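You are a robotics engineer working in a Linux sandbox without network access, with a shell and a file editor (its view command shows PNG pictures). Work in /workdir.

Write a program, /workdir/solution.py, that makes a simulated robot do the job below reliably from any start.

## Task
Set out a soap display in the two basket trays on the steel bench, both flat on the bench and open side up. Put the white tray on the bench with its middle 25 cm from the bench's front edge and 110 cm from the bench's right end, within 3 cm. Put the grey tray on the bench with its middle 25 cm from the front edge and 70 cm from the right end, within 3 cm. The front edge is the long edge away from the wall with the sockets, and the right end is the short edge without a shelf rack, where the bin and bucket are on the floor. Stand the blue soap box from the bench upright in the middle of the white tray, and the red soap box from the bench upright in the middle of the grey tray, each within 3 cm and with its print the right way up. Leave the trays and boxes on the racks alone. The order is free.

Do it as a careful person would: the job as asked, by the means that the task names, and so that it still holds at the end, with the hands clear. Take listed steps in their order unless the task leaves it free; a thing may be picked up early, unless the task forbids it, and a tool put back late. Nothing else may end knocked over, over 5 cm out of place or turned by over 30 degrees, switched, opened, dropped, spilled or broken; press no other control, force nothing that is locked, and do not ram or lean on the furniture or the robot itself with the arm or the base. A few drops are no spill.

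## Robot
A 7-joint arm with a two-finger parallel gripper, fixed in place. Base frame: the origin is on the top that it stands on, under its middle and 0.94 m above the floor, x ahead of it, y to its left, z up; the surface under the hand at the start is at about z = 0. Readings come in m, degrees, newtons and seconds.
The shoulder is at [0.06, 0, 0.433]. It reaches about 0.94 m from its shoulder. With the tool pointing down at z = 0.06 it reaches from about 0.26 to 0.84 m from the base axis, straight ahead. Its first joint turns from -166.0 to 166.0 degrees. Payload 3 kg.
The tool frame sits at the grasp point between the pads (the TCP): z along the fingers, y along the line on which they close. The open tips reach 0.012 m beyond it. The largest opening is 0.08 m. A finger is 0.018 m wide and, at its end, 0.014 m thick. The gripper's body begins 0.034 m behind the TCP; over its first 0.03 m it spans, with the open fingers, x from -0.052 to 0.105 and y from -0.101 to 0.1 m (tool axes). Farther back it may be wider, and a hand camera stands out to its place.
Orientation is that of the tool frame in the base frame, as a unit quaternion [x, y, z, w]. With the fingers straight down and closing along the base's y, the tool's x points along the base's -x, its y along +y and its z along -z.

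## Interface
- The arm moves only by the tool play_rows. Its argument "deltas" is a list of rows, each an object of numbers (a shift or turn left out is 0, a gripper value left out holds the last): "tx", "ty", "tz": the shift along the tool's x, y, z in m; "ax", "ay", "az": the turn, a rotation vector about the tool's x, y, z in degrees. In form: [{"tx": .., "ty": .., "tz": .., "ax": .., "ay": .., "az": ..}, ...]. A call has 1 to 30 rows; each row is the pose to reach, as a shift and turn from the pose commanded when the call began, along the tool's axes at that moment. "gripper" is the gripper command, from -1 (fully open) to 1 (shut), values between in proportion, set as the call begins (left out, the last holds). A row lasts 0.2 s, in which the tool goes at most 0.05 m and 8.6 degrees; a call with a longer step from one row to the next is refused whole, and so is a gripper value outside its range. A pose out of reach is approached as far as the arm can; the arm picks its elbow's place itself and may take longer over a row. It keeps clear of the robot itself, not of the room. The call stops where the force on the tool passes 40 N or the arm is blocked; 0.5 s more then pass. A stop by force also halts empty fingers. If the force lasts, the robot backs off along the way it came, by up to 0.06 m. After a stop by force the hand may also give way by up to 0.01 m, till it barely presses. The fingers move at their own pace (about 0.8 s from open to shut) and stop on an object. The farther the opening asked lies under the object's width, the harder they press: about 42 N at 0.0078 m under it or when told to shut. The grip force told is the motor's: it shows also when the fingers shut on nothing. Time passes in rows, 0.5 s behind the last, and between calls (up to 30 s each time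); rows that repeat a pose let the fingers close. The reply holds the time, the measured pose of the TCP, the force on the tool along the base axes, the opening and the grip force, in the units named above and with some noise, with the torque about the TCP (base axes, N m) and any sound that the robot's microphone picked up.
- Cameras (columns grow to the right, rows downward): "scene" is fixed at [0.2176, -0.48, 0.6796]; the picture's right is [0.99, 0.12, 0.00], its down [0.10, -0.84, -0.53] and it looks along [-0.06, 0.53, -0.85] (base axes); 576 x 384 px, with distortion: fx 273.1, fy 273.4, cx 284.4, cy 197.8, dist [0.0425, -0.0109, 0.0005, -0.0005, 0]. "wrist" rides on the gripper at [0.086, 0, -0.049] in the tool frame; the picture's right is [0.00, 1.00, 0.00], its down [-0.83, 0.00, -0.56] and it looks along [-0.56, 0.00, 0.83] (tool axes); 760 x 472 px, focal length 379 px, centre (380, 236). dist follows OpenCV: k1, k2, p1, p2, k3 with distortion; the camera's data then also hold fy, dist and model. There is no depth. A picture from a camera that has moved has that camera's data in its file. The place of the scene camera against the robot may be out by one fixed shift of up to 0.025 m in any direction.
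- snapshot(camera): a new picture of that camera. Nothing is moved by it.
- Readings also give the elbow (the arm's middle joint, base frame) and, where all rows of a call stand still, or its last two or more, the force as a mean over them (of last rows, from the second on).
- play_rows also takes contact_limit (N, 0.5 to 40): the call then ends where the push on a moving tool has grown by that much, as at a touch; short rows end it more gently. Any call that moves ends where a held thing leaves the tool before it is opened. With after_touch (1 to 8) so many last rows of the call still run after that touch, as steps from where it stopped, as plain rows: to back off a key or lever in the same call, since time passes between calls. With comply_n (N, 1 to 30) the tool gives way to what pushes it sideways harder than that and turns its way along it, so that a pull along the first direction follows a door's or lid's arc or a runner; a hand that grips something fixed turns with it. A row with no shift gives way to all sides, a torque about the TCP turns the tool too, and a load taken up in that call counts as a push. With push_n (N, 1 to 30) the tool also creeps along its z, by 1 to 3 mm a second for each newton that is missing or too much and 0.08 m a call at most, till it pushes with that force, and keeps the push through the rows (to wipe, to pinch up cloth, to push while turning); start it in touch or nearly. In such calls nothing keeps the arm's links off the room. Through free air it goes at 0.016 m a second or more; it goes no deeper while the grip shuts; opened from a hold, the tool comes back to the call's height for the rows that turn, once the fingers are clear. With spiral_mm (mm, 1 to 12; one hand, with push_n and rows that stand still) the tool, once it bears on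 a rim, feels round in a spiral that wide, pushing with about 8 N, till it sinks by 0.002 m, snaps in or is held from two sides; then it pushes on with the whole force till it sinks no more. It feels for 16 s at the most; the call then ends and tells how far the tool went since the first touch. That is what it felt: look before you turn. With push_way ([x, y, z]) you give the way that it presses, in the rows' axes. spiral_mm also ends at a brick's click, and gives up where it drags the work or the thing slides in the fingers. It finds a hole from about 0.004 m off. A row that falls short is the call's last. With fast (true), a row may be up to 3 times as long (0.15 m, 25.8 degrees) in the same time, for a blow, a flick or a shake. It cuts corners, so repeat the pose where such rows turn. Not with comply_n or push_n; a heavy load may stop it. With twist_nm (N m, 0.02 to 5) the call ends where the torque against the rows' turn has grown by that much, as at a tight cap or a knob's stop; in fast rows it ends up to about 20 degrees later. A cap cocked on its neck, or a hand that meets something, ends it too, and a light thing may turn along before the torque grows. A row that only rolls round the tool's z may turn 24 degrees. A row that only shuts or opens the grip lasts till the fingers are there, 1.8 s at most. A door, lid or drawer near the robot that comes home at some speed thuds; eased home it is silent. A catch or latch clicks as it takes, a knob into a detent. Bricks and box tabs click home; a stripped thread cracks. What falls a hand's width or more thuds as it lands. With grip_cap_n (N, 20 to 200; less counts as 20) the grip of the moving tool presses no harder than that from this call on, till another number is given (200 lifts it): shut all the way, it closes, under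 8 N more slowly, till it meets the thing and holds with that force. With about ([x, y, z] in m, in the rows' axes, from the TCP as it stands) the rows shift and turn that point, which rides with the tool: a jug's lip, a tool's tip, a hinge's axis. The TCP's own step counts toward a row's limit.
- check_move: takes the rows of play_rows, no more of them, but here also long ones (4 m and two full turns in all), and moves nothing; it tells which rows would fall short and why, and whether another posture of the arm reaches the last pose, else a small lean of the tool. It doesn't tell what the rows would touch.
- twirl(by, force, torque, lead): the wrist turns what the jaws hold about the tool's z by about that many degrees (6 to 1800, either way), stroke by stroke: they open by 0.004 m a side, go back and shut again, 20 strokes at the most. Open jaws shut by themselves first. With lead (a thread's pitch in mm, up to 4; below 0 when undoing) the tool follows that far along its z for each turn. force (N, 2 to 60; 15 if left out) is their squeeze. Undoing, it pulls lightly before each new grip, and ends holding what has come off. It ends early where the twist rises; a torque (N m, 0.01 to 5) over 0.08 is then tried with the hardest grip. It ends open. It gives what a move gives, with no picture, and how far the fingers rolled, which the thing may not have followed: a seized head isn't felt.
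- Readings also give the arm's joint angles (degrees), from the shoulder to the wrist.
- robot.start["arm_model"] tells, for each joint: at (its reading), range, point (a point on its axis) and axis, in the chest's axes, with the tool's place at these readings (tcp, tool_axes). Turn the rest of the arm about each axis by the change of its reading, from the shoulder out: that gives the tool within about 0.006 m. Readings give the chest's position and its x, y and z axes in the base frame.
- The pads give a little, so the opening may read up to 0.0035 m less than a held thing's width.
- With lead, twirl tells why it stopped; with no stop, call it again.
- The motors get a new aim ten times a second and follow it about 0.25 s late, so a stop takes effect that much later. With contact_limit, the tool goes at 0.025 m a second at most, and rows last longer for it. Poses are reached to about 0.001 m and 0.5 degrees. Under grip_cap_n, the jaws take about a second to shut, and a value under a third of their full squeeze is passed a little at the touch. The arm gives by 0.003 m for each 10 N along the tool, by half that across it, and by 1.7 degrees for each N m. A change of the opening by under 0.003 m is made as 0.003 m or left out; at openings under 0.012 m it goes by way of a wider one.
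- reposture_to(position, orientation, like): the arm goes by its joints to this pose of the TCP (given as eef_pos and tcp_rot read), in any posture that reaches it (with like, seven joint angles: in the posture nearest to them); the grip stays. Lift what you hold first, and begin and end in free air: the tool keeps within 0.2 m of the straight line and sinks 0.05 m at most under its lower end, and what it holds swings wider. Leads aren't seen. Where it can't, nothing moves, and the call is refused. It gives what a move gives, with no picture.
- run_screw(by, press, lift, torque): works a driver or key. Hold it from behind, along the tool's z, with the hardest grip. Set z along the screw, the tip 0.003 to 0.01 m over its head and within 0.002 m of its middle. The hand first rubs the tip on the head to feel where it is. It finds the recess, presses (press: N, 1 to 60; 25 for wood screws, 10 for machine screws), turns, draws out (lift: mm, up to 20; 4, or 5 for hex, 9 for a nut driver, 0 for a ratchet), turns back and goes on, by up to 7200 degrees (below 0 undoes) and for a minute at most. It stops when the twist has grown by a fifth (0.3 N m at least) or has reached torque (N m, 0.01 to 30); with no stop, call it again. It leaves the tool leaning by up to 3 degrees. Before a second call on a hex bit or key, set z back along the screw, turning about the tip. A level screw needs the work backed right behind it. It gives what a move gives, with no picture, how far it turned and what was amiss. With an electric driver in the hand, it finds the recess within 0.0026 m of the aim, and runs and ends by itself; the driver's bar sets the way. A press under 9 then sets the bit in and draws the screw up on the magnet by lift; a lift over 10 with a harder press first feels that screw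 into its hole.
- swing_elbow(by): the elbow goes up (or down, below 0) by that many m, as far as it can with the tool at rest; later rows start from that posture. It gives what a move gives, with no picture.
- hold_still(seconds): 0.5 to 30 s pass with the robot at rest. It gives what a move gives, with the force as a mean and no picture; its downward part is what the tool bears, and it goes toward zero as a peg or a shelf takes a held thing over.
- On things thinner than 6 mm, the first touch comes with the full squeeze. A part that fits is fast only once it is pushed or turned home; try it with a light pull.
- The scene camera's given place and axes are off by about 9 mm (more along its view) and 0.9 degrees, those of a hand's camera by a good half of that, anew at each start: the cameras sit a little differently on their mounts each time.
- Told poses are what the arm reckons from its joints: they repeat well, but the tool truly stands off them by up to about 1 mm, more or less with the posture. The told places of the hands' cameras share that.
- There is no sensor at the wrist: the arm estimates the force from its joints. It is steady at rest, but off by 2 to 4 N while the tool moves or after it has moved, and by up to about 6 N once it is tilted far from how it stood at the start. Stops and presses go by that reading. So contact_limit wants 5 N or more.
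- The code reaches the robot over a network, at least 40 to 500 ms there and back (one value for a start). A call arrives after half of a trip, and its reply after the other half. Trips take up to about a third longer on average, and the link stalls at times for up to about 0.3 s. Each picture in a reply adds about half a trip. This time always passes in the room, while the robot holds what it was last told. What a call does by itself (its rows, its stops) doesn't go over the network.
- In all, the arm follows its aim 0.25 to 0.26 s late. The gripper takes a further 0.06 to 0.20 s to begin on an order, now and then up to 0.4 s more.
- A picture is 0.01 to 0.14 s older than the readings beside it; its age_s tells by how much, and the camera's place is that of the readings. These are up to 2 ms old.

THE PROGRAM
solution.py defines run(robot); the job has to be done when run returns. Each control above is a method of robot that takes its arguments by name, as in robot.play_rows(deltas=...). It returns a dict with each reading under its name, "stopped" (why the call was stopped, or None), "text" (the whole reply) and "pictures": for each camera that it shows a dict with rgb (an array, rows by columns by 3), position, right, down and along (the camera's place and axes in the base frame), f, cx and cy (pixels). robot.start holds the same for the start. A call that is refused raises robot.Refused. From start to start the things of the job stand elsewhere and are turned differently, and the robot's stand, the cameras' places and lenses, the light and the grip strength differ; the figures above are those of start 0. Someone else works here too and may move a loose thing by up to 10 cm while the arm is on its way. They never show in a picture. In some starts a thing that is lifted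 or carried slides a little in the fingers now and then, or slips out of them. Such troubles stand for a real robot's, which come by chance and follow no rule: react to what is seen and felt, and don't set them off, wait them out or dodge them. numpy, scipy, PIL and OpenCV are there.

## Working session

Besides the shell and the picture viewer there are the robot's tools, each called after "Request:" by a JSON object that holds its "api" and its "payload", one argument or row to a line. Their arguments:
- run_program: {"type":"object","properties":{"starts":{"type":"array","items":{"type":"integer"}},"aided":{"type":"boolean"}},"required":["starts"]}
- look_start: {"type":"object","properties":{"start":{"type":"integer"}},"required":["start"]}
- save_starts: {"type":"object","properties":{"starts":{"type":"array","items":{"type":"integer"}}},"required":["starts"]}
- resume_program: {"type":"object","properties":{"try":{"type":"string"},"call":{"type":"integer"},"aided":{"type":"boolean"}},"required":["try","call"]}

Start 0 reads:
clock: 0.0
eef_pos: [0.5596, -0.0009, 0.2318]
tcp_rot: [0.0, 1.0, 0.0, 0.0]
ft_force: [0.0, 0.0, 0.0]
torque: [0.0, 0.0, 0.0]
finger_gap: 0.08
gripper_force: 0.1
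joint angles: [-0.5, 11.5, 0.4, 137.6, -0.1, 30.9, 0.0]
elbow: [0.2041, -0.0011, 0.7261]
chest position: [0.0, -0.0, 0.433]
chest axes: [[1.0, 0.0, 0.0], [0.0, 1.0, 0.0], [0.0, 0.0, 1.0]]
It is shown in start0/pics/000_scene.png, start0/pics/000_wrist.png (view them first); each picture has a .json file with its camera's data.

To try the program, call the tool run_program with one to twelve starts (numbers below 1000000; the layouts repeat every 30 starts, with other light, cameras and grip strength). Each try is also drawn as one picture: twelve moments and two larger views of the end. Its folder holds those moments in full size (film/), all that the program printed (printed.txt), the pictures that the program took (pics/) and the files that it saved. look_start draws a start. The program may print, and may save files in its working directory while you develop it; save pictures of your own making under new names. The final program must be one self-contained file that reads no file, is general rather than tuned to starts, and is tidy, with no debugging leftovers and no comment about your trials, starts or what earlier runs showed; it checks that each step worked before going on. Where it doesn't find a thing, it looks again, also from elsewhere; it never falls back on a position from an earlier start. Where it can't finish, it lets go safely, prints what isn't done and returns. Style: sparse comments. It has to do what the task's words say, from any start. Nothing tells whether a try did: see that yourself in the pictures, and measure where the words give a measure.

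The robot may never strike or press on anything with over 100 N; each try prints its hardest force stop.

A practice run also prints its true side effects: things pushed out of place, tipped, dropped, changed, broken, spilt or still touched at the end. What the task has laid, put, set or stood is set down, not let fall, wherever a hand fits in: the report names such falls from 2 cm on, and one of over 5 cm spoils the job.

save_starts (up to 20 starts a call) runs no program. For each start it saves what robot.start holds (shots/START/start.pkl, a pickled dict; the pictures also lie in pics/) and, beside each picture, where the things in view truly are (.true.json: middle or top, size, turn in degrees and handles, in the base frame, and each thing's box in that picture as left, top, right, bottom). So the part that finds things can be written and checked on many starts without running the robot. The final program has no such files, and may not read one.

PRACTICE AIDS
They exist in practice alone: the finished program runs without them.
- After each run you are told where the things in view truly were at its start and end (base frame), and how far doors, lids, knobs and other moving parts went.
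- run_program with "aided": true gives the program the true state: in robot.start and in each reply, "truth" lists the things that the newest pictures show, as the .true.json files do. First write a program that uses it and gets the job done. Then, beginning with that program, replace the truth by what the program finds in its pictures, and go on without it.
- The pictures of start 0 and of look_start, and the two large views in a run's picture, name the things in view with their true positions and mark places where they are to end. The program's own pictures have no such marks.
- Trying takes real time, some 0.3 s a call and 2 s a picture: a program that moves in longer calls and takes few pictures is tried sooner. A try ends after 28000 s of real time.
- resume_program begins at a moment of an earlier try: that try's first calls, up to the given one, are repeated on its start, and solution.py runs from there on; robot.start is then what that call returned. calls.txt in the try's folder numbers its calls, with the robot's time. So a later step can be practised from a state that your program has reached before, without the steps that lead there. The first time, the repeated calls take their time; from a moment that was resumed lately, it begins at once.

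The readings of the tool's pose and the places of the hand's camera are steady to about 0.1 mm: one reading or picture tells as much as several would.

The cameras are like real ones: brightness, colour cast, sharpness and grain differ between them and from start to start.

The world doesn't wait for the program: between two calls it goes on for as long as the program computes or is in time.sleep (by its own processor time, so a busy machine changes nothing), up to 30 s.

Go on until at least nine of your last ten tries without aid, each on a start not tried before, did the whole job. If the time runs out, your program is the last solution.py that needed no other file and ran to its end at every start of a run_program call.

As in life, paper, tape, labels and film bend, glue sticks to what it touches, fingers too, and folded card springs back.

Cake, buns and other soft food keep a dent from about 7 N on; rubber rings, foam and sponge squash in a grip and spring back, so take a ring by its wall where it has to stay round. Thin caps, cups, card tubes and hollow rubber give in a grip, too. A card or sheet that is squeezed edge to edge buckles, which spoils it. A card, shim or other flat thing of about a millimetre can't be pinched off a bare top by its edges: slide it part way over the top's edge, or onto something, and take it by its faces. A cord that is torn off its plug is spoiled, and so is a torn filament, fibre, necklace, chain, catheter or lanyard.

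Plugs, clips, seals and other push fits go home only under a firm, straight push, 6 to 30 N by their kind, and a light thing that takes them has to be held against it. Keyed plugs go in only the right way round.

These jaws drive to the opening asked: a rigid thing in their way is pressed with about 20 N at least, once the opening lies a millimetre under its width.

```bash
cd /workdir; ls -laR . | head -50; cat start0/pics/*.json; nproc; free -g; python3 -V; pip list 2>/dev/null | head -50
```

```text
.:
total 16
drwxr-xr-x  4 agent agent 4096 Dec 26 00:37 .
drwxr-xr-x 22 root  root  4096 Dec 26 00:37 ..
drwxr-xr-x  2 agent agent 4096 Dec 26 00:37 pics
drwxr-xr-x  3 agent agent 4096 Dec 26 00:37 start0

./pics:
total 8
drwxr-xr-x 2 agent agent 4096 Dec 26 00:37 .
drwxr-xr-x 4 agent agent 4096 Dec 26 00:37 ..

./start0:
total 12
drwxr-xr-x 3 agent agent 4096 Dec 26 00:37 .
drwxr-xr-x 4 agent agent 4096 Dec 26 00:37 ..
drwxr-xr-x 2 agent agent 4096 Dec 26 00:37 pics

./start0/pics:
total 816
drwxr-xr-x 2 agent agent   4096 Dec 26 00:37 .
drwxr-xr-x 3 agent agent   4096 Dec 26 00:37 ..
-rw-r--r-- 1 agent agent    273 Jan  1  1970 000_scene.json
-rw-r--r-- 1 agent agent 306825 Jan  1  1970 000_scene.png
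-rw-r--r-- 1 agent agent    197 Jan  1  1970 000_wrist.json
-rw-r--r-- 1 agent agent 509547 Jan  1  1970 000_wrist.png
{"position": [0.2176, -0.48, 0.6796], "right": [0.9927, 0.1205, 0.0], "down": [0.102, -0.8399, -0.533], "along": [-0.0642, 0.5292, -0.8461], "f": 273.1, "cx": 284.4, "cy": 197.8, "fy": 273.4, "dist": [0.0425, -0.0109, 0.0005, -0.0005, 0], "model": "radial", "age_s": 0.035}{"position": [0.4741, -0.0012, 0.2809], "right": [-0.0007, 1.0, -0.0008], "down": [0.8267, 0.001, 0.5625], "along": [0.5625, -0.0004, -0.8267], "f": 378.6, "cx": 380.0, "cy": 236.0, "age_s": 0.032}2
               total        used        free      shared  buff/cache   available
Mem:               3           0           3           0           0           3
Swap:              0           0           0
Python 3.13.15
```

View /workdir/start0/pics/000_scene.png

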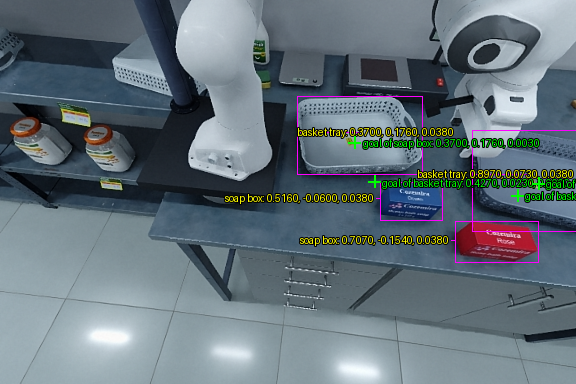

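View /workdir/start0/pics/000_wrist.png

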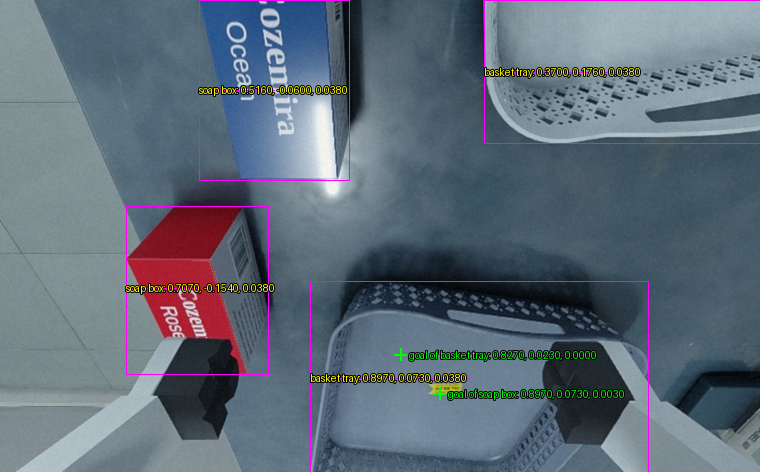

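Request:
{"api": "save_starts", "payload": {
  "starts": [0,1,2,3,4,5,6,7,8,9,10,11,12,13,14,15,16,17,18,19]
}}

```text
shots/0: start.pkl, pics/000_scene.true.json, pics/000_wrist.true.json
shots/1: start.pkl, pics/000_scene.true.json, pics/000_wrist.true.json
shots/2: start.pkl, pics/000_scene.true.json, pics/000_wrist.true.json
shots/3: start.pkl, pics/000_scene.true.json, pics/000_wrist.true.json
shots/4: start.pkl, pics/000_scene.true.json, pics/000_wrist.true.json
shots/5: start.pkl, pics/000_scene.true.json, pics/000_wrist.true.json
shots/6: start.pkl, pics/000_scene.true.json, pics/000_wrist.true.json
shots/7: start.pkl, pics/000_scene.true.json, pics/000_wrist.true.json
shots/8: start.pkl, pics/000_scene.true.json, pics/000_wrist.true.json
shots/9: start.pkl, pics/000_scene.true.json, pics/000_wrist.true.json
shots/10: start.pkl, pics/000_scene.true.json, pics/000_wrist.true.json
shots/11: start.pkl, pics/000_scene.true.json, pics/000_wrist.true.json
shots/12: start.pkl, pics/000_scene.true.json, pics/000_wrist.true.json
shots/13: start.pkl, pics/000_scene.true.json, pics/000_wrist.true.json
shots/14: start.pkl, pics/000_scene.true.json, pics/000_wrist.true.json
shots/15: start.pkl, pics/000_scene.true.json, pics/000_wrist.true.json
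shots/16: start.pkl, pics/000_scene.true.json, pics/000_wrist.true.json
shots/17: start.pkl, pics/000_scene.true.json, pics/000_wrist.true.json
shots/18: start.pkl, pics/000_scene.true.json, pics/000_wrist.true.json
shots/19: start.pkl, pics/000_scene.true.json, pics/000_wrist.true.json
```

Request:
{"api": "look_start", "payload": {
  "start": 1
}}

```text
clock: 0.0
eef_pos: [0.4788, 0.1308, 0.1908]
tcp_rot: [0.001, 1.0, 0.0, 0.0]
ft_force: [0.0, 0.0, 0.0]
torque: [0.0, 0.0, 0.0]
finger_gap: 0.08
gripper_force: 0.0
joint angles: [17.7, 10.6, -0.3, 148.9, 0.2, 20.5, 17.3]
elbow: [0.1929, 0.0421, 0.729]
chest position: [0.0001, -0.0, 0.4331]
chest axes: [[1.0, 0.0002, 0.0], [-0.0002, 1.0, 0.0], [0.0, 0.0, 1.0]]
pictures: runs/002_start1/pics/000_scene.png, runs/002_start1/pics/000_wrist.png
```

Request:
{"api": "save_starts", "payload": {
  "starts": [20,21,22,23,24,25,26,27,28,29,30,31,32,33,34,35,36,37,38,39]
}}

```text
shots/20: start.pkl, pics/000_scene.true.json, pics/000_wrist.true.json
shots/21: start.pkl, pics/000_scene.true.json, pics/000_wrist.true.json
shots/22: start.pkl, pics/000_scene.true.json, pics/000_wrist.true.json
shots/23: start.pkl, pics/000_scene.true.json, pics/000_wrist.true.json
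shots/24: start.pkl, pics/000_scene.true.json, pics/000_wrist.true.json
shots/25: start.pkl, pics/000_scene.true.json, pics/000_wrist.true.json
shots/26: start.pkl, pics/000_scene.true.json, pics/000_wrist.true.json
shots/27: start.pkl, pics/000_scene.true.json, pics/000_wrist.true.json
shots/28: start.pkl, pics/000_scene.true.json, pics/000_wrist.true.json
shots/29: start.pkl, pics/000_scene.true.json, pics/000_wrist.true.json
shots/30: start.pkl, pics/000_scene.true.json, pics/000_wrist.true.json
shots/31: start.pkl, pics/000_scene.true.json, pics/000_wrist.true.json
shots/32: start.pkl, pics/000_scene.true.json, pics/000_wrist.true.json
shots/33: start.pkl, pics/000_scene.true.json, pics/000_wrist.true.json
shots/34: start.pkl, pics/000_scene.true.json, pics/000_wrist.true.json
shots/35: start.pkl, pics/000_scene.true.json, pics/000_wrist.true.json
shots/36: start.pkl, pics/000_scene.true.json, pics/000_wrist.true.json
shots/37: start.pkl, pics/000_scene.true.json, pics/000_wrist.true.json
shots/38: start.pkl, pics/000_scene.true.json, pics/000_wrist.true.json
shots/39: start.pkl, pics/000_scene.true.json, pics/000_wrist.true.json
```

```bash
cd /workdir; ls -R shots/0; cat shots/0/pics/*.true.json; python3 -c "
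import pickle
d=pickle.load(open('shots/0/start.pkl','rb'))
for k,v in d.items():
    if k=='pictures':
        for c,p in v.items():
            print(c,{a:(b if a!='rgb' else b.shape) for a,b in p.items()})
    else: print(k,v)
"; python3 -c "
import cv2, scipy, numpy, PIL; print(cv2.__version__, scipy.__version__, numpy.__version__, PIL.__version__)"; python3 -c "import matplotlib"; python3 -c "import sklearn"; python3 -c "import torch"; which gcc g++ cc
```

```text
shots/0:
pics
start.pkl

shots/0/pics:
000_scene.json
000_scene.png
000_scene.true.json
000_wrist.json
000_wrist.png
000_wrist.true.json
{"time_s": 0.0, "things": [{"name": "basket tray", "centre": [0.37, 0.176, 0.038], "size": [0.362, 0.294, 0.076], "yaw": 10.0, "tilt": 0, "foot_top_z": [0.0, 0.076], "box": [297, 96, 422, 174]}, {"name": "stocking bench top", "top": [0.677, 0.223, 0.0], "size": [1.69, 0.896], "yaw": 0.0}, {"name": "basket tray", "centre": [0.897, 0.073, 0.038], "size": [0.362, 0.294, 0.076], "yaw": -10.0, "tilt": 0, "foot_top_z": [0.0, 0.076], "box": [472, 130, 585, 231]}, {"name": "soap box", "centre": [0.516, -0.06, 0.038], "size": [0.13, 0.06, 0.075], "yaw": 0.0, "tilt": 0, "foot_top_z": [0.0, 0.075], "box": [380, 182, 442, 220]}, {"name": "tray", "top": [0.37, 0.176, 0.003], "size": [0.294, 0.234], "yaw": 10.0}, {"name": "soap box", "centre": [0.707, -0.154, 0.038], "size": [0.13, 0.06, 0.075], "yaw": 0.0, "tilt": 0, "foot_top_z": [0.0, 0.075], "box": [455, 221, 538, 262]}, {"name": "grey tray", "top": [0.897, 0.073, 0.003], "size": [0.294, 0.234], "yaw": -10.0}]}{"time_s": 0.0, "things": [{"name": "basket tray", "centre": [0.37, 0.176, 0.038], "size": [0.362, 0.294, 0.076], "yaw": 10.0, "tilt": 0, "foot_top_z": [0.0, 0.076], "box": [484, 0, 760, 143]}, {"name": "stocking bench top",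 "top": [0.677, 0.223, 0.0], "size": [1.69, 0.896], "yaw": 0.0}, {"name": "basket tray", "centre": [0.897, 0.073, 0.038], "size": [0.362, 0.294, 0.076], "yaw": -10.0, "tilt": 0, "foot_top_z": [0.0, 0.076], "box": [310, 281, 648, 472]}, {"name": "soap box", "centre": [0.516, -0.06, 0.038], "size": [0.13, 0.06, 0.075], "yaw": 0.0, "tilt": 0, "foot_top_z": [0.0, 0.075], "box": [199, 0, 349, 180]}, {"name": "tray", "top": [0.37, 0.176, 0.003], "size": [0.294, 0.234], "yaw": 10.0}, {"name": "soap box", "centre": [0.707, -0.154, 0.038], "size": [0.13, 0.06, 0.075], "yaw": 0.0, "tilt": 0, "foot_top_z": [0.0, 0.075], "box": [126, 206, 268, 374]}, {"name": "grey tray", "top": [0.897, 0.073, 0.003], "size": [0.294, 0.234], "yaw": -10.0}]}stopped None
text clock: 0.0
eef_pos: [0.5596, -0.0009, 0.2318]
tcp_rot: [0.0, 1.0, 0.0, 0.0]
ft_force: [0.0, 0.0, 0.0]
torque: [0.0, 0.0, 0.0]
finger_gap: 0.08
gripper_force: 0.1
joint angles: [-0.5, 11.5, 0.4, 137.6, -0.1, 30.9, 0.0]
elbow: [0.2041, -0.0011, 0.7261]
chest position: [0.0, -0.0, 0.433]
chest axes: [[1.0, 0.0, 0.0], [0.0, 1.0, 0.0], [0.0, 0.0, 1.0]]
clock 0.0
eef_pos [0.5596, -0.0009, 0.2318]
tcp_rot [0.0, 1.0, 0.0, 0.0]
ft_force [0.0, 0.0, 0.0]
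torque [0.0, 0.0, 0.0]
finger_gap 0.08
gripper_force 0.1
joint angles [-0.5, 11.5, 0.4, 137.6, -0.1, 30.9, 0.0]
elbow [0.2041, -0.0011, 0.7261]
chest position [0.0, -0.0, 0.433]
chest axes [[1.0, 0.0, 0.0], [0.0, 1.0, 0.0], [0.0, 0.0, 1.0]]
scene {'position': array([ 0.2176, -0.48  ,  0.6796]), 'right': array([0.9927, 0.1205, 0.    ]), 'down': array([ 0.102 , -0.8399, -0.533 ]), 'along': array([-0.0642,  0.5292, -0.8461]), 'f': 273.1, 'cx': 284.4, 'cy': 197.8, 'fy': 273.4, 'dist': array([ 0.0425, -0.0109,  0.0005, -0.0005,  0.    ]), 'model': 'radial', 'age_s': 0.035, 'rgb': (384, 576, 3)}
wrist {'position': array([ 0.4741, -0.0012,  0.2809]), 'right': array([-7.e-04,  1.e+00, -8.e-04]), 'down': array([0.8267, 0.001 , 0.5625]), 'along': array([ 5.625e-01, -4.000e-04, -8.267e-01]), 'f': 378.6, 'cx': 380.0, 'cy': 236.0, 'age_s': 0.032, 'rgb': (472, 760, 3)}
arm_model {'at': [-0.51, 11.54, 0.39, 137.61, -0.14, 30.86, -0.01], 'range': [[-164.0, 164.0], [-99.0, 99.0], [-164.0, 164.0], [6.0, 174.0], [-164.0, 164.0], [-33.0, 179.0], [-209.0, 119.0]], 'point': [[0.06, 0.0, 0.0], [0.06, 0.0, 0.0], [0.1232, -0.0006, 0.3096], [0.2041, -0.0007, 0.2931], [0.4718, -0.001, 0.0058], [0.4718, -0.001, 0.0058], [0.5597, -0.001, -0.1013]], 'axis': [[0.0, 0.0, 1.0], [0.0089, 1.0, 0.0], [0.2001, -0.0018, 0.9798], [0.0023, 1.0, 0.0014], [0.5127, 0.0, -0.8586], [0.0002, 1.0, 0.0001], [-0.0003, 0.0001, -1.0]], 'slides': [False, False, False, False, False, False, False], 'tcp': [0.5597, -0.0009, -0.2013], 'tool_axes': [[-1.0, 0.0, 0.0003], [0.0, 1.0, 0.0001], [-0.0003, 0.0001, -1.0]]}
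4.12.0 1.16.1 2.3.5 12.3.0Traceback (most recent call last):
  File "<string>", line 1, in <module>
    import matplotlib
ModuleNotFoundError: No module named 'matplotlib'
Traceback (most recent call last):
  File "<string>", line 1, in <module>
    import sklearn
ModuleNotFoundError: No module named 'sklearn'
Traceback (most recent call last):
  File "<string>", line 1, in <module>
    import torch
ModuleNotFoundError: No module named 'torch'
which: no gcc in (/usr/local/sbin:/usr/local/bin:/usr/sbin:/usr/bin:/sbin:/bin)
which: no g++ in (/usr/local/sbin:/usr/local/bin:/usr/sbin:/usr/bin:/sbin:/bin)
which: no cc in (/usr/local/sbin:/usr/local/bin:/usr/sbin:/usr/bin:/sbin:/bin)
```

View /workdir/runs/002_start1/pics/000_scene.png

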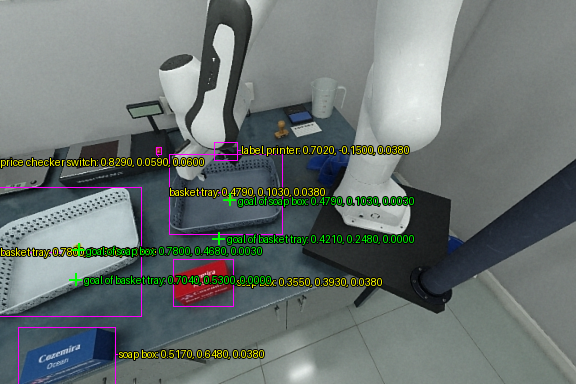

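```bash
cd /workdir; mkdir -p dev view; cat > dev/montage.py <<'E'
import pickle, cv2, numpy as np, json
for cam in ['scene','wrist']:
  for g in range(5):
    ims=[]
    for s in range(g*6,g*6+6):
        d=pickle.load(open(f'shots/{s}/start.pkl','rb'))
        im=d['pictures'][cam]['rgb'][:,:,::-1].copy()
        im=cv2.resize(im,(720,480) if cam=='scene' else (720,447),interpolation=cv2.INTER_CUBIC)
        cv2.putText(im,str(s),(5,25),0,0.9,(0,255,255),2)
        ims.append(im)
    cv2.imwrite(f'view/m_{cam}{g}.png',np.vstack([np.hstack(ims[i*2:i*2+2]) for i in range(3)]))
E
python3 dev/montage.py
python3 - <<'E'
import pickle, json
for s in range(40):
    d=pickle.load(open(f'shots/{s}/start.pkl','rb'))
    T={}
    for c in ['scene','wrist']:
        for t in json.load(open(f'shots/{s}/pics/000_{c}.true.json'))['things']:
            T[(t['name'],tuple(t.get('centre',t.get('top'))))]=t
    p=d['pictures']['scene']
    print('==',s,d['eef_pos'],d['tcp_rot'],'cam',p['position'],p['along'],p['f'],p['rgb'].shape,d['pictures']['wrist']['f'],d['pictures']['wrist']['rgb'].shape)
    if s<30:
      for k,t in sorted(T.items()):
        if t['name'] in('tray','grey tray'): continue
        print('    ',k[0],k[1],t['size'],t['yaw'],t.get('tilt'))
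E
```

```text
== 0 [0.5596, -0.0009, 0.2318] [0.0, 1.0, 0.0, 0.0] cam [ 0.2176 -0.48    0.6796] [-0.0642  0.5292 -0.8461] 273.1 (384, 576, 3) 378.6 (472, 760, 3)
     basket tray (0.37, 0.176, 0.038) [0.362, 0.294, 0.076] 10.0 0
     basket tray (0.897, 0.073, 0.038) [0.362, 0.294, 0.076] -10.0 0
     soap box (0.516, -0.06, 0.038) [0.13, 0.06, 0.075] 0.0 0
     soap box (0.707, -0.154, 0.038) [0.13, 0.06, 0.075] 0.0 0
     stocking bench top (0.677, 0.223, 0.0) [1.69, 0.896] 0.0 None
== 1 [0.4788, 0.1308, 0.1908] [0.001, 1.0, 0.0, 0.0] cam [0.0603 0.479  0.6818] [ 0.2738 -0.5538 -0.7863] 232.3 (384, 576, 3) 378.6 (472, 760, 3)
     basket tray (0.479, 0.103, 0.038) [0.362, 0.294, 0.076] -145.0 0
     basket tray (0.78, 0.468, 0.038) [0.362, 0.294, 0.076] -125.0 0
     label printer (0.702, -0.15, 0.038) [0.13, 0.265, 0.075] -135.0 0Traceback (most recent call last):
  File "<stdin>", line 13, in <module>
KeyError: 'size'
```

```bash
cd /workdir; python3 - <<'E'
import pickle, json
for s in range(40):
    d=pickle.load(open(f'shots/{s}/start.pkl','rb'))
    T={}
    for c in ['scene','wrist']:
        for t in json.load(open(f'shots/{s}/pics/000_{c}.true.json'))['things']:
            T[(t['name'],tuple(t.get('centre',t.get('top',[]))))]=t
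    p=d['pictures']['scene']
    print('==',s,d['eef_pos'],'cam',p['position'],p['along'],p['f'],d['pictures']['wrist']['f'])
    if s<30:
      for k,t in sorted(T.items()):
        if t['name'] in('tray','grey tray'): continue
        print('    ',k[0],k[1],t.get('size'),t.get('yaw'),t.get('tilt'))
E
```

```text
== 0 [0.5596, -0.0009, 0.2318] cam [ 0.2176 -0.48    0.6796] [-0.0642  0.5292 -0.8461] 273.1 378.6
     basket tray (0.37, 0.176, 0.038) [0.362, 0.294, 0.076] 10.0 0
     basket tray (0.897, 0.073, 0.038) [0.362, 0.294, 0.076] -10.0 0
     soap box (0.516, -0.06, 0.038) [0.13, 0.06, 0.075] 0.0 0
     soap box (0.707, -0.154, 0.038) [0.13, 0.06, 0.075] 0.0 0
     stocking bench top (0.677, 0.223, 0.0) [1.69, 0.896] 0.0 None
== 1 [0.4788, 0.1308, 0.1908] cam [0.0603 0.479  0.6818] [ 0.2738 -0.5538 -0.7863] 232.3 378.6
     basket tray (0.479, 0.103, 0.038) [0.362, 0.294, 0.076] -145.0 0
     basket tray (0.78, 0.468, 0.038) [0.362, 0.294, 0.076] -125.0 0
     label printer (0.702, -0.15, 0.038) [0.13, 0.265, 0.075] -135.0 0
     price checker switch (0.829, 0.059, 0.06) None None None
     print key (0.702, -0.108, 0.081) None None None
     printer lid (0.752, -0.2, 0.082) None None None
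     printer switch (0.656, -0.154, 0.08) None None None
     soap box (0.355, 0.393, 0.038) [0.13, 0.06, 0.075] -135.0 0
     soap box (0.517, 0.648, 0.038) [0.13, 0.06, 0.075] -135.0 0
     stocking bench top (0.669, 0.212, 0.0) [1.69, 0.896] -135.0 None
== 2 [0.5556, 0.0659, 0.1991] cam [ 0.2265 -0.4794  0.6805] [ 0.1721  0.5453 -0.8204] 266.4 378.6
     basket tray (0.366, 0.257, 0.038) [0.362, 0.294, 0.076] 10.0 0
     basket tray (0.821, 0.18, 0.038) [0.362, 0.294, 0.076] -10.0 0
     soap box (0.477, -0.019, 0.038) [0.13, 0.06, 0.075] 0.0 0
     soap box (0.658, -0.136, 0.038) [0.13, 0.06, 0.075] 0.0 0
     stocking bench top (0.627, 0.273, 0.0) [1.69, 0.896] 0.0 None
== 3 [0.5237, -0.1956, 0.2368] cam [0.3904 0.4848 0.6783] [-0.2538 -0.4033 -0.8791] 271.2 378.6
     basket tray (0.353, 0.231, 0.038) [0.362, 0.294, 0.076] 10.0 0
     basket tray (0.85, 0.22, 0.038) [0.362, 0.294, 0.076] -10.0 0
     soap box (0.428, -0.105, 0.038) [0.13, 0.06, 0.075] 0.0 0
     soap box (0.681, -0.117, 0.038) [0.13, 0.06, 0.075] 0.0 0
     stocking bench top (0.627, 0.273, 0.0) [1.69, 0.896] 0.0 None
== 4 [0.3766, 0.382, 0.2821] cam [ 0.2236 -0.6199  0.5289] [ 0.0966  0.7943 -0.5998] 281.5 378.6
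     basket tray (0.35, 0.22, 0.038) [0.362, 0.294, 0.076] 10.0 0
     basket tray (0.859, 0.14, 0.038) [0.362, 0.294, 0.076] -10.0 0
     kitchen scale (0.125, 0.595, 0.009) [0.17, 0.22, 0.018] 0.0 0
     price checker (0.485, 0.545, 0.095) [0.39, 0.2, 0.19] 0.0 0
     price checker switch (0.622, 0.495, 0.06) None None None
     soap box (0.408, -0.053, 0.038) [0.13, 0.06, 0.075] 0.0 0
     soap box (0.764, -0.124, 0.038) [0.13, 0.06, 0.075] 0.0 0
     stocking bench top (0.627, 0.273, 0.0) [1.69, 0.896] 0.0 None
== 5 [0.4851, -0.2714, 0.1927] cam [0.3907 0.4827 0.6792] [-0.2464 -0.457  -0.8546] 272.6 378.6
     basket tray (0.373, 0.166, 0.038) [0.362, 0.294, 0.076] 10.0 0
     basket tray (0.86, 0.144, 0.038) [0.362, 0.294, 0.076] -10.0 0
     soap box (0.42, -0.12, 0.038) [0.13, 0.06, 0.075] 0.0 0
     soap box (0.669, -0.117, 0.038) [0.13, 0.06, 0.075] 0.0 0
     stocking bench top (0.627, 0.273, 0.0) [1.69, 0.896] 0.0 None
== 6 [0.0537, 0.4209, 0.2283] cam [0.2261 0.6312 0.6788] [ 0.1601 -0.4971 -0.8528] 281.2 378.6
     basket tray (0.386, 0.212, 0.038) [0.362, 0.294, 0.076] -145.0 0
     basket tray (0.725, 0.491, 0.038) [0.362, 0.294, 0.076] -125.0 0
     soap box (0.257, 0.469, 0.038) [0.13, 0.06, 0.075] -135.0 0
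     soap box (0.457, 0.61, 0.038) [0.13, 0.06, 0.075] -135.0 0
     stocking bench top (0.634, 0.247, 0.0) [1.69, 0.896] -135.0 None
== 7 [0.3652, -0.3193, 0.2115] cam [0.0583 0.6243 0.6852] [ 0.2198 -0.6817 -0.6978] 292.3 378.6
     basket tray (0.409, -0.208, 0.038) [0.362, 0.294, 0.076] 170.0 0
     basket tray (0.871, -0.292, 0.038) [0.362, 0.294, 0.076] -170.0 0
     label printer (0.39, -0.603, 0.038) [0.13, 0.265, 0.075] 180.0 0
     microfibre cloth (-0.031, -0.276, 0.018) None None None
     price checker switch (0.628, -0.545, 0.06) None None None
     printer lid (0.39, -0.673, 0.082) None None None
     printer switch (0.355, -0.573, 0.08) None None None
     soap box (0.533, 0.069, 0.038) [0.13, 0.06, 0.075] 180.0 0
     soap box (0.778, 0.102, 0.038) [0.13, 0.06, 0.075] 180.0 0
     stocking bench top (0.623, -0.323, 0.0) [1.69, 0.896] 180.0 None
== 8 [0.5528, 0.0895, 0.2477] cam [ 0.222  -0.6188  0.5298] [ 0.0528  0.8269 -0.5598] 273.8 378.6
     basket tray (0.401, 0.196, 0.038) [0.362, 0.294, 0.076] 10.0 0
     basket tray (0.899, 0.175, 0.038) [0.362, 0.294, 0.076] -10.0 0
     soap box (0.447, -0.042, 0.038) [0.13, 0.06, 0.075] 0.0 0
     soap box (0.812, -0.063, 0.038) [0.13, 0.06, 0.075] 0.0 0
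     stocking bench top (0.677, 0.323, 0.0) [1.69, 0.896] 0.0 None
== 9 [0.5135, 0.2223, 0.2878] cam [ 0.3953 -0.4759  0.6828] [-0.1256  0.6387 -0.7591] 291.3 378.6
     basket tray (0.382, 0.193, 0.038) [0.362, 0.294, 0.076] 10.0 0
     basket tray (0.906, 0.061, 0.038) [0.362, 0.294, 0.076] -10.0 0
     price checker (0.535, 0.495, 0.095) [0.39, 0.2, 0.19] 0.0 0
     price checker switch (0.672, 0.445, 0.06) None None None
     soap box (0.489, -0.072, 0.038) [0.13, 0.06, 0.075] 0.0 0
     soap box (0.749, -0.174, 0.038) [0.13, 0.06, 0.075] 0.0 0
     stocking bench top (0.677, 0.223, 0.0) [1.69, 0.896] 0.0 None
== 10 [0.4851, 0.0036, 0.259] cam [ 0.2224 -0.6282  0.6808] [ 0.0636  0.5776 -0.8138] 277.9 378.6
     basket tray (0.371, -0.114, 0.038) [0.362, 0.294, 0.076] -35.0 0
     basket tray (0.762, -0.462, 0.038) [0.362, 0.294, 0.076] -55.0 0
     kitchen scale (0.58, 0.332, 0.009) [0.17, 0.22, 0.018] -45.0 0
     kitchen scale tare button (0.558, 0.233, 0.019) None None None
     price checker (0.799, 0.043, 0.095) [0.39, 0.2, 0.19] -45.0 0
     price checker switch (0.86, -0.09, 0.06) None None None
     soap box (0.273, -0.395, 0.038) [0.13, 0.06, 0.075] -45.0 0
     soap box (0.49, -0.599, 0.038) [0.13, 0.06, 0.075] -45.0 0
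     stocking bench top (0.707, -0.25, 0.0) [1.69, 0.896] -45.0 None
== 11 [0.4079, -0.1615, 0.2799] cam [0.0507 0.5    0.6737] [ 0.0189  0.001  -0.9998] 195.3 378.6
     basket tray (0.333, 0.297, 0.038) [0.362, 0.294, 0.076] 10.0 0
     basket tray (0.87, 0.25, 0.038) [0.362, 0.294, 0.076] -10.0 0
     soap box (0.524, -0.023, 0.038) [0.13, 0.06, 0.075] 0.0 0
     soap box (0.734, -0.069, 0.038) [0.13, 0.06, 0.075] 0.0 0
     stocking bench top (0.677, 0.323, 0.0) [1.69, 0.896] 0.0 None
== 12 [0.2381, 0.3586, 0.2578] cam [ 0.2228 -0.6289  0.6803] [ 0.075   0.5589 -0.8258] 222.0 378.6
     basket tray (0.444, 0.122, 0.038) [0.362, 0.294, 0.076] -145.0 0
     basket tray (0.78, 0.475, 0.038) [0.362, 0.294, 0.076] -125.0 0
     soap box (0.326, 0.405, 0.038) [0.13, 0.06, 0.075] -135.0 0
     soap box (0.494, 0.579, 0.038) [0.13, 0.06, 0.075] -135.0 0
     stocking bench top (0.669, 0.212, 0.0) [1.69, 0.896] -135.0 None
== 13 [0.5349, -0.164, 0.2059] cam [ 0.0571 -0.618   0.5327] [ 0.1878  0.8465 -0.4981] 304.7 378.6
     basket tray (0.423, 0.209, 0.038) [0.362, 0.294, 0.076] 10.0 0
     basket tray (0.899, 0.165, 0.038) [0.362, 0.294, 0.076] -10.0 0
     soap box (0.449, -0.088, 0.038) [0.13, 0.06, 0.075] 0.0 0
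     soap box (0.763, -0.057, 0.038) [0.13, 0.06, 0.075] 0.0 0
== 14 [0.3986, 0.285, 0.2486] cam [ 0.3973 -0.4713  0.5271] [-0.0717  0.7586 -0.6476] 296.6 378.6
     basket tray (0.344, 0.125, 0.038) [0.362, 0.294, 0.076] 10.0 0
     basket tray (0.879, 0.177, 0.038) [0.362, 0.294, 0.076] -10.0 0
     kitchen scale (0.175, 0.545, 0.009) [0.17, 0.22, 0.018] 0.0 0
     price checker (0.535, 0.495, 0.095) [0.39, 0.2, 0.19] 0.0 0
     price checker switch (0.672, 0.445, 0.06) None None None
     soap box (0.545, -0.132, 0.038) [0.13, 0.06, 0.075] 0.0 0
     soap box (0.812, -0.195, 0.038) [0.13, 0.06, 0.075] 0.0 0
     stocking bench top (0.677, 0.223, 0.0) [1.69, 0.896] 0.0 None
== 15 [0.3374, 0.327, 0.2317] cam [ 0.2317 -0.6268  0.684 ] [ 0.3092  0.6118 -0.7281] 257.3 378.6
     basket tray (0.363, 0.173, 0.038) [0.362, 0.294, 0.076] 10.0 0
     basket tray (0.892, 0.13, 0.038) [0.362, 0.294, 0.076] -10.0 0
     kitchen scale (0.175, 0.545, 0.009) [0.17, 0.22, 0.018] 0.0 0
     price checker (0.535, 0.495, 0.095) [0.39, 0.2, 0.19] 0.0 0
     price checker switch (0.672, 0.445, 0.06) None None None
     soap box (0.534, -0.104, 0.038) [0.13, 0.06, 0.075] 0.0 0
     soap box (0.784, -0.158, 0.038) [0.13, 0.06, 0.075] 0.0 0
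     sponge (0.01, 0.44, 0.016) None None None
     stocking bench top (0.677, 0.223, 0.0) [1.69, 0.896] 0.0 None
== 16 [0.4104, -0.2623, 0.1921] cam [0.3874 0.4859 0.6788] [-0.3332 -0.3739 -0.8655] 225.1 378.6
     basket tray (0.374, 0.233, 0.038) [0.362, 0.294, 0.076] 10.0 0
     basket tray (0.857, 0.088, 0.038) [0.362, 0.294, 0.076] -10.0 0
     soap box (0.446, -0.038, 0.038) [0.13, 0.06, 0.075] 0.0 0
     soap box (0.673, -0.133, 0.038) [0.13, 0.06, 0.075] 0.0 0
     stocking bench top (0.627, 0.273, 0.0) [1.69, 0.896] 0.0 None
== 17 [0.4333, 0.1954, 0.2184] cam [ 0.2241 -0.4849  0.6771] [ 0.1084  0.3999 -0.9101] 210.4 378.6
     basket tray (0.452, 0.129, 0.038) [0.362, 0.294, 0.076] -145.0 0
     basket tray (0.781, 0.444, 0.038) [0.362, 0.294, 0.076] -125.0 0
     label printer (0.666, -0.115, 0.038) [0.13, 0.265, 0.075] -135.0 0
     price checker switch (0.794, 0.094, 0.06) None None None
     print key (0.667, -0.073, 0.081) None None None
     printer switch (0.621, -0.119, 0.08) None None None
     soap box (0.274, 0.493, 0.038) [0.13, 0.06, 0.075] -135.0 0
     soap box (0.558, 0.572, 0.038) [0.13, 0.06, 0.075] -135.0 0
== 18 [0.5207, 0.0224, 0.256] cam [ 0.2262 -0.6286  0.681 ] [ 0.163   0.5668 -0.8075] 293.0 378.6
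     basket tray (0.39, -0.092, 0.038) [0.362, 0.294, 0.076] -35.0 0
     basket tray (0.769, -0.437, 0.038) [0.362, 0.294, 0.076] -55.0 0
     kitchen scale (0.58, 0.333, 0.009) [0.17, 0.22, 0.018] -45.0 0
     kitchen scale tare button (0.558, 0.233, 0.019) None None None
     price checker (0.799, 0.043, 0.095) [0.39, 0.2, 0.19] -45.0 0
     price checker switch (0.86, -0.09, 0.06) None None None
     soap box (0.333, -0.357, 0.038) [0.13, 0.06, 0.075] -45.0 0
     soap box (0.434, -0.566, 0.038) [0.13, 0.06, 0.075] -45.0 0
     sponge (0.389, 0.375, 0.016) None None None
     stocking bench top (0.707, -0.25, 0.0) [1.69, 0.896] -45.0 None
== 19 [0.459, 0.1574, 0.2366] cam [ 0.229  -0.4813  0.6799] [ 0.2381  0.4954 -0.8354] 240.1 378.6
     basket tray (0.365, 0.074, 0.038) [0.362, 0.294, 0.076] 10.0 0
     basket tray (0.857, 0.124, 0.038) [0.362, 0.294, 0.076] -10.0 0
     price checker (0.485, 0.445, 0.095) [0.39, 0.2, 0.19] 0.0 0
     price checker switch (0.622, 0.395, 0.06) None None None
     soap box (0.491, -0.156, 0.038) [0.13, 0.06, 0.075] 0.0 0
     soap box (0.661, -0.209, 0.038) [0.13, 0.06, 0.075] 0.0 0
     stocking bench top (0.627, 0.173, 0.0) [1.69, 0.896] 0.0 None
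== 20 [0.412, -0.2144, 0.2344] cam [0.2284 0.486  0.6775] [ 0.2231 -0.3718 -0.9011] 195.3 378.6
     basket tray (0.363, 0.204, 0.038) [0.362, 0.294, 0.076] 10.0 0
     basket tray (0.81, 0.182, 0.038) [0.362, 0.294, 0.076] -10.0 0
     soap box (0.421, -0.027, 0.038) [0.13, 0.06, 0.075] 0.0 0
     soap box (0.669, -0.049, 0.038) [0.13, 0.06, 0.075] 0.0 0
     stocking bench top (0.577, 0.323, 0.0) [1.69, 0.896] 0.0 None
== 21 [0.3358, 0.32, 0.2248] cam [ 0.2254 -0.4743  0.6843] [ 0.1431  0.6796 -0.7195] 276.1 378.6
     basket tray (0.353, 0.223, 0.038) [0.362, 0.294, 0.076] 10.0 0
     basket tray (0.861, 0.113, 0.038) [0.362, 0.294, 0.076] -10.0 0
     kitchen scale (0.125, 0.595, 0.009) [0.17, 0.22, 0.018] 0.0 0
     price checker (0.485, 0.545, 0.095) [0.39, 0.2, 0.19] 0.0 0
     price checker switch (0.622, 0.495, 0.06) None None None
     soap box (0.496, -0.115, 0.038) [0.13, 0.06, 0.075] 0.0 0
     soap box (0.707, -0.116, 0.038) [0.13, 0.06, 0.075] 0.0 0
     stocking bench top (0.627, 0.273, 0.0) [1.69, 0.896] 0.0 None
== 22 [0.4741, 0.0999, 0.2842] cam [ 0.0704 -0.6283  0.6882] [ 0.5392  0.5733 -0.6169] 222.2 378.6
     basket tray (0.367, 0.231, 0.038) [0.362, 0.294, 0.076] 10.0 0
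     basket tray (0.848, 0.247, 0.038) [0.362, 0.294, 0.076] -10.0 0
     soap box (0.41, -0.012, 0.038) [0.13, 0.06, 0.075] 0.0 0
     soap box (0.731, -0.098, 0.038) [0.13, 0.06, 0.075] 0.0 0
     stocking bench top (0.677, 0.323, 0.0) [1.69, 0.896] 0.0 None
== 23 [0.5261, -0.0746, 0.2065] cam [0.2223 0.4906 0.675 ] [ 0.0599 -0.2475 -0.967 ] 195.3 378.6
     basket tray (0.379, 0.261, 0.038) [0.362, 0.294, 0.076] 10.0 0
     basket tray (0.855, 0.272, 0.038) [0.362, 0.294, 0.076] -10.0 0
     soap box (0.456, -0.032, 0.038) [0.13, 0.06, 0.075] 0.0 0
     soap box (0.726, -0.065, 0.038) [0.13, 0.06, 0.075] 0.0 0
     stocking bench top (0.677, 0.323, 0.0) [1.69, 0.896] 0.0 None
== 24 [0.2535, -0.4964, 0.2596] cam [0.393  0.4725 0.6866] [-0.185  -0.7292 -0.6588] 252.0 378.6
     basket tray (0.086, -0.469, 0.038) [0.362, 0.294, 0.076] 125.0 0
     basket tray (0.404, -0.748, 0.038) [0.362, 0.294, 0.076] 145.0 0
     soap box (0.351, -0.308, 0.038) [0.13, 0.06, 0.075] 135.0 0
     soap box (0.557, -0.574, 0.038) [0.13, 0.06, 0.075] 135.0 0
     stocking bench top (0.212, -0.669, 0.0) [1.69, 0.896] 135.0 None
== 25 [0.5578, 0.0467, 0.187] cam [ 0.2196 -0.6205  0.5279] [-0.0094  0.7798 -0.6259] 224.3 378.6
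     basket tray (0.338, 0.159, 0.038) [0.362, 0.294, 0.076] 10.0 0
     basket tray (0.858, 0.265, 0.038) [0.362, 0.294, 0.076] -10.0 0
     soap box (0.444, -0.062, 0.038) [0.13, 0.06, 0.075] 0.0 0
     soap box (0.776, -0.101, 0.038) [0.13, 0.06, 0.075] 0.0 0
     stocking bench top (0.677, 0.323, 0.0) [1.69, 0.896] 0.0 None
== 26 [0.4906, 0.08, 0.2724] cam [ 0.0661 -0.4808  0.6832] [ 0.4253  0.5082 -0.7489] 238.2 378.6
     basket tray (0.353, 0.161, 0.038) [0.362, 0.294, 0.076] 10.0 0
     basket tray (0.892, 0.134, 0.038) [0.362, 0.294, 0.076] -10.0 0
     soap box (0.476, -0.072, 0.038) [0.13, 0.06, 0.075] 0.0 0
     soap box (0.769, -0.161, 0.038) [0.13, 0.06, 0.075] 0.0 0
     stocking bench top (0.677, 0.223, 0.0) [1.69, 0.896] 0.0 None
== 27 [0.4687, 0.1241, 0.2837] cam [ 0.2289 -0.6259  0.6838] [ 0.2353  0.6369 -0.7341] 275.3 378.6
     basket tray (0.345, 0.263, 0.038) [0.362, 0.294, 0.076] 10.0 0
     basket tray (0.878, 0.206, 0.038) [0.362, 0.294, 0.076] -10.0 0
     soap box (0.546, -0.049, 0.038) [0.13, 0.06, 0.075] 0.0 0
     soap box (0.761, -0.059, 0.038) [0.13, 0.06, 0.075] 0.0 0
     stocking bench top (0.677, 0.323, 0.0) [1.69, 0.896] 0.0 None
== 28 [0.4716, -0.2528, 0.1856] cam [0.3898 0.4843 0.6782] [-0.2687 -0.4155 -0.869 ] 282.8 378.6
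     basket tray (0.394, 0.147, 0.038) [0.362, 0.294, 0.076] 10.0 0
     basket tray (0.858, 0.137, 0.038) [0.362, 0.294, 0.076] -10.0 0
     soap box (0.491, -0.136, 0.038) [0.13, 0.06, 0.075] 0.0 0
     soap box (0.723, -0.11, 0.038) [0.13, 0.06, 0.075] 0.0 0
     stocking bench top (0.627, 0.273, 0.0) [1.69, 0.896] 0.0 None
== 29 [0.3986, 0.2773, 0.2044] cam [ 0.2237 -0.4728  0.5255] [ 0.0979  0.7183 -0.6888] 259.4 378.6
     basket tray (0.373, 0.247, 0.038) [0.362, 0.294, 0.076] 10.0 0
     basket tray (0.831, 0.168, 0.038) [0.362, 0.294, 0.076] -10.0 0
     price checker (0.485, 0.545, 0.095) [0.39, 0.2, 0.19] 0.0 0
     price checker switch (0.622, 0.495, 0.06) None None None
     soap box (0.439, -0.119, 0.038) [0.13, 0.06, 0.075] 0.0 0
     soap box (0.666, -0.117, 0.038) [0.13, 0.06, 0.075] 0.0 0
     stocking bench top (0.627, 0.273, 0.0) [1.69, 0.896] 0.0 None
== 30 [0.4646, 0.1399, 0.2155] cam [0.3973 0.4897 0.6753] [-0.0716 -0.273  -0.9593] 240.9 378.6
== 31 [0.3061, 0.3469, 0.2074] cam [ 0.2217 -0.629   0.6802] [ 0.045   0.5548 -0.8307] 228.7 378.6
== 32 [0.5203, -0.2062, 0.2432] cam [0.0509 0.4948 0.6741] [ 0.0239 -0.1365 -0.9903] 195.3 378.6
== 33 [0.539, 0.0525, 0.2503] cam [ 0.2147 -0.6237  0.5249] [-0.1422  0.6957 -0.7041] 238.9 378.6
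== 34 [0.3123, 0.4049, 0.2728] cam [ 0.2183 -0.6254  0.6829] [-0.0452  0.652  -0.7569] 236.0 378.6
== 35 [0.4501, -0.2788, 0.2694] cam [ 0.0607 -0.6233  0.5271] [ 0.2847  0.7087 -0.6455] 304.2 378.6
== 36 [0.5586, 0.0388, 0.2131] cam [0.2177 0.6345 0.6766] [-0.0598 -0.4114 -0.9095] 215.1 378.6
== 37 [0.4508, 0.1795, 0.2347] cam [ 0.3905 -0.4872  0.6773] [-0.2522  0.3375 -0.9069] 229.0 378.6
== 38 [0.4939, 0.1919, 0.225] cam [ 0.2328 -0.6269  0.5239] [ 0.3384  0.61   -0.7165] 221.5 378.6
== 39 [0.4284, -0.3492, 0.2303] cam [0.3921 0.4816 0.6794] [-0.2098 -0.4849 -0.849 ] 222.5 378.6
```

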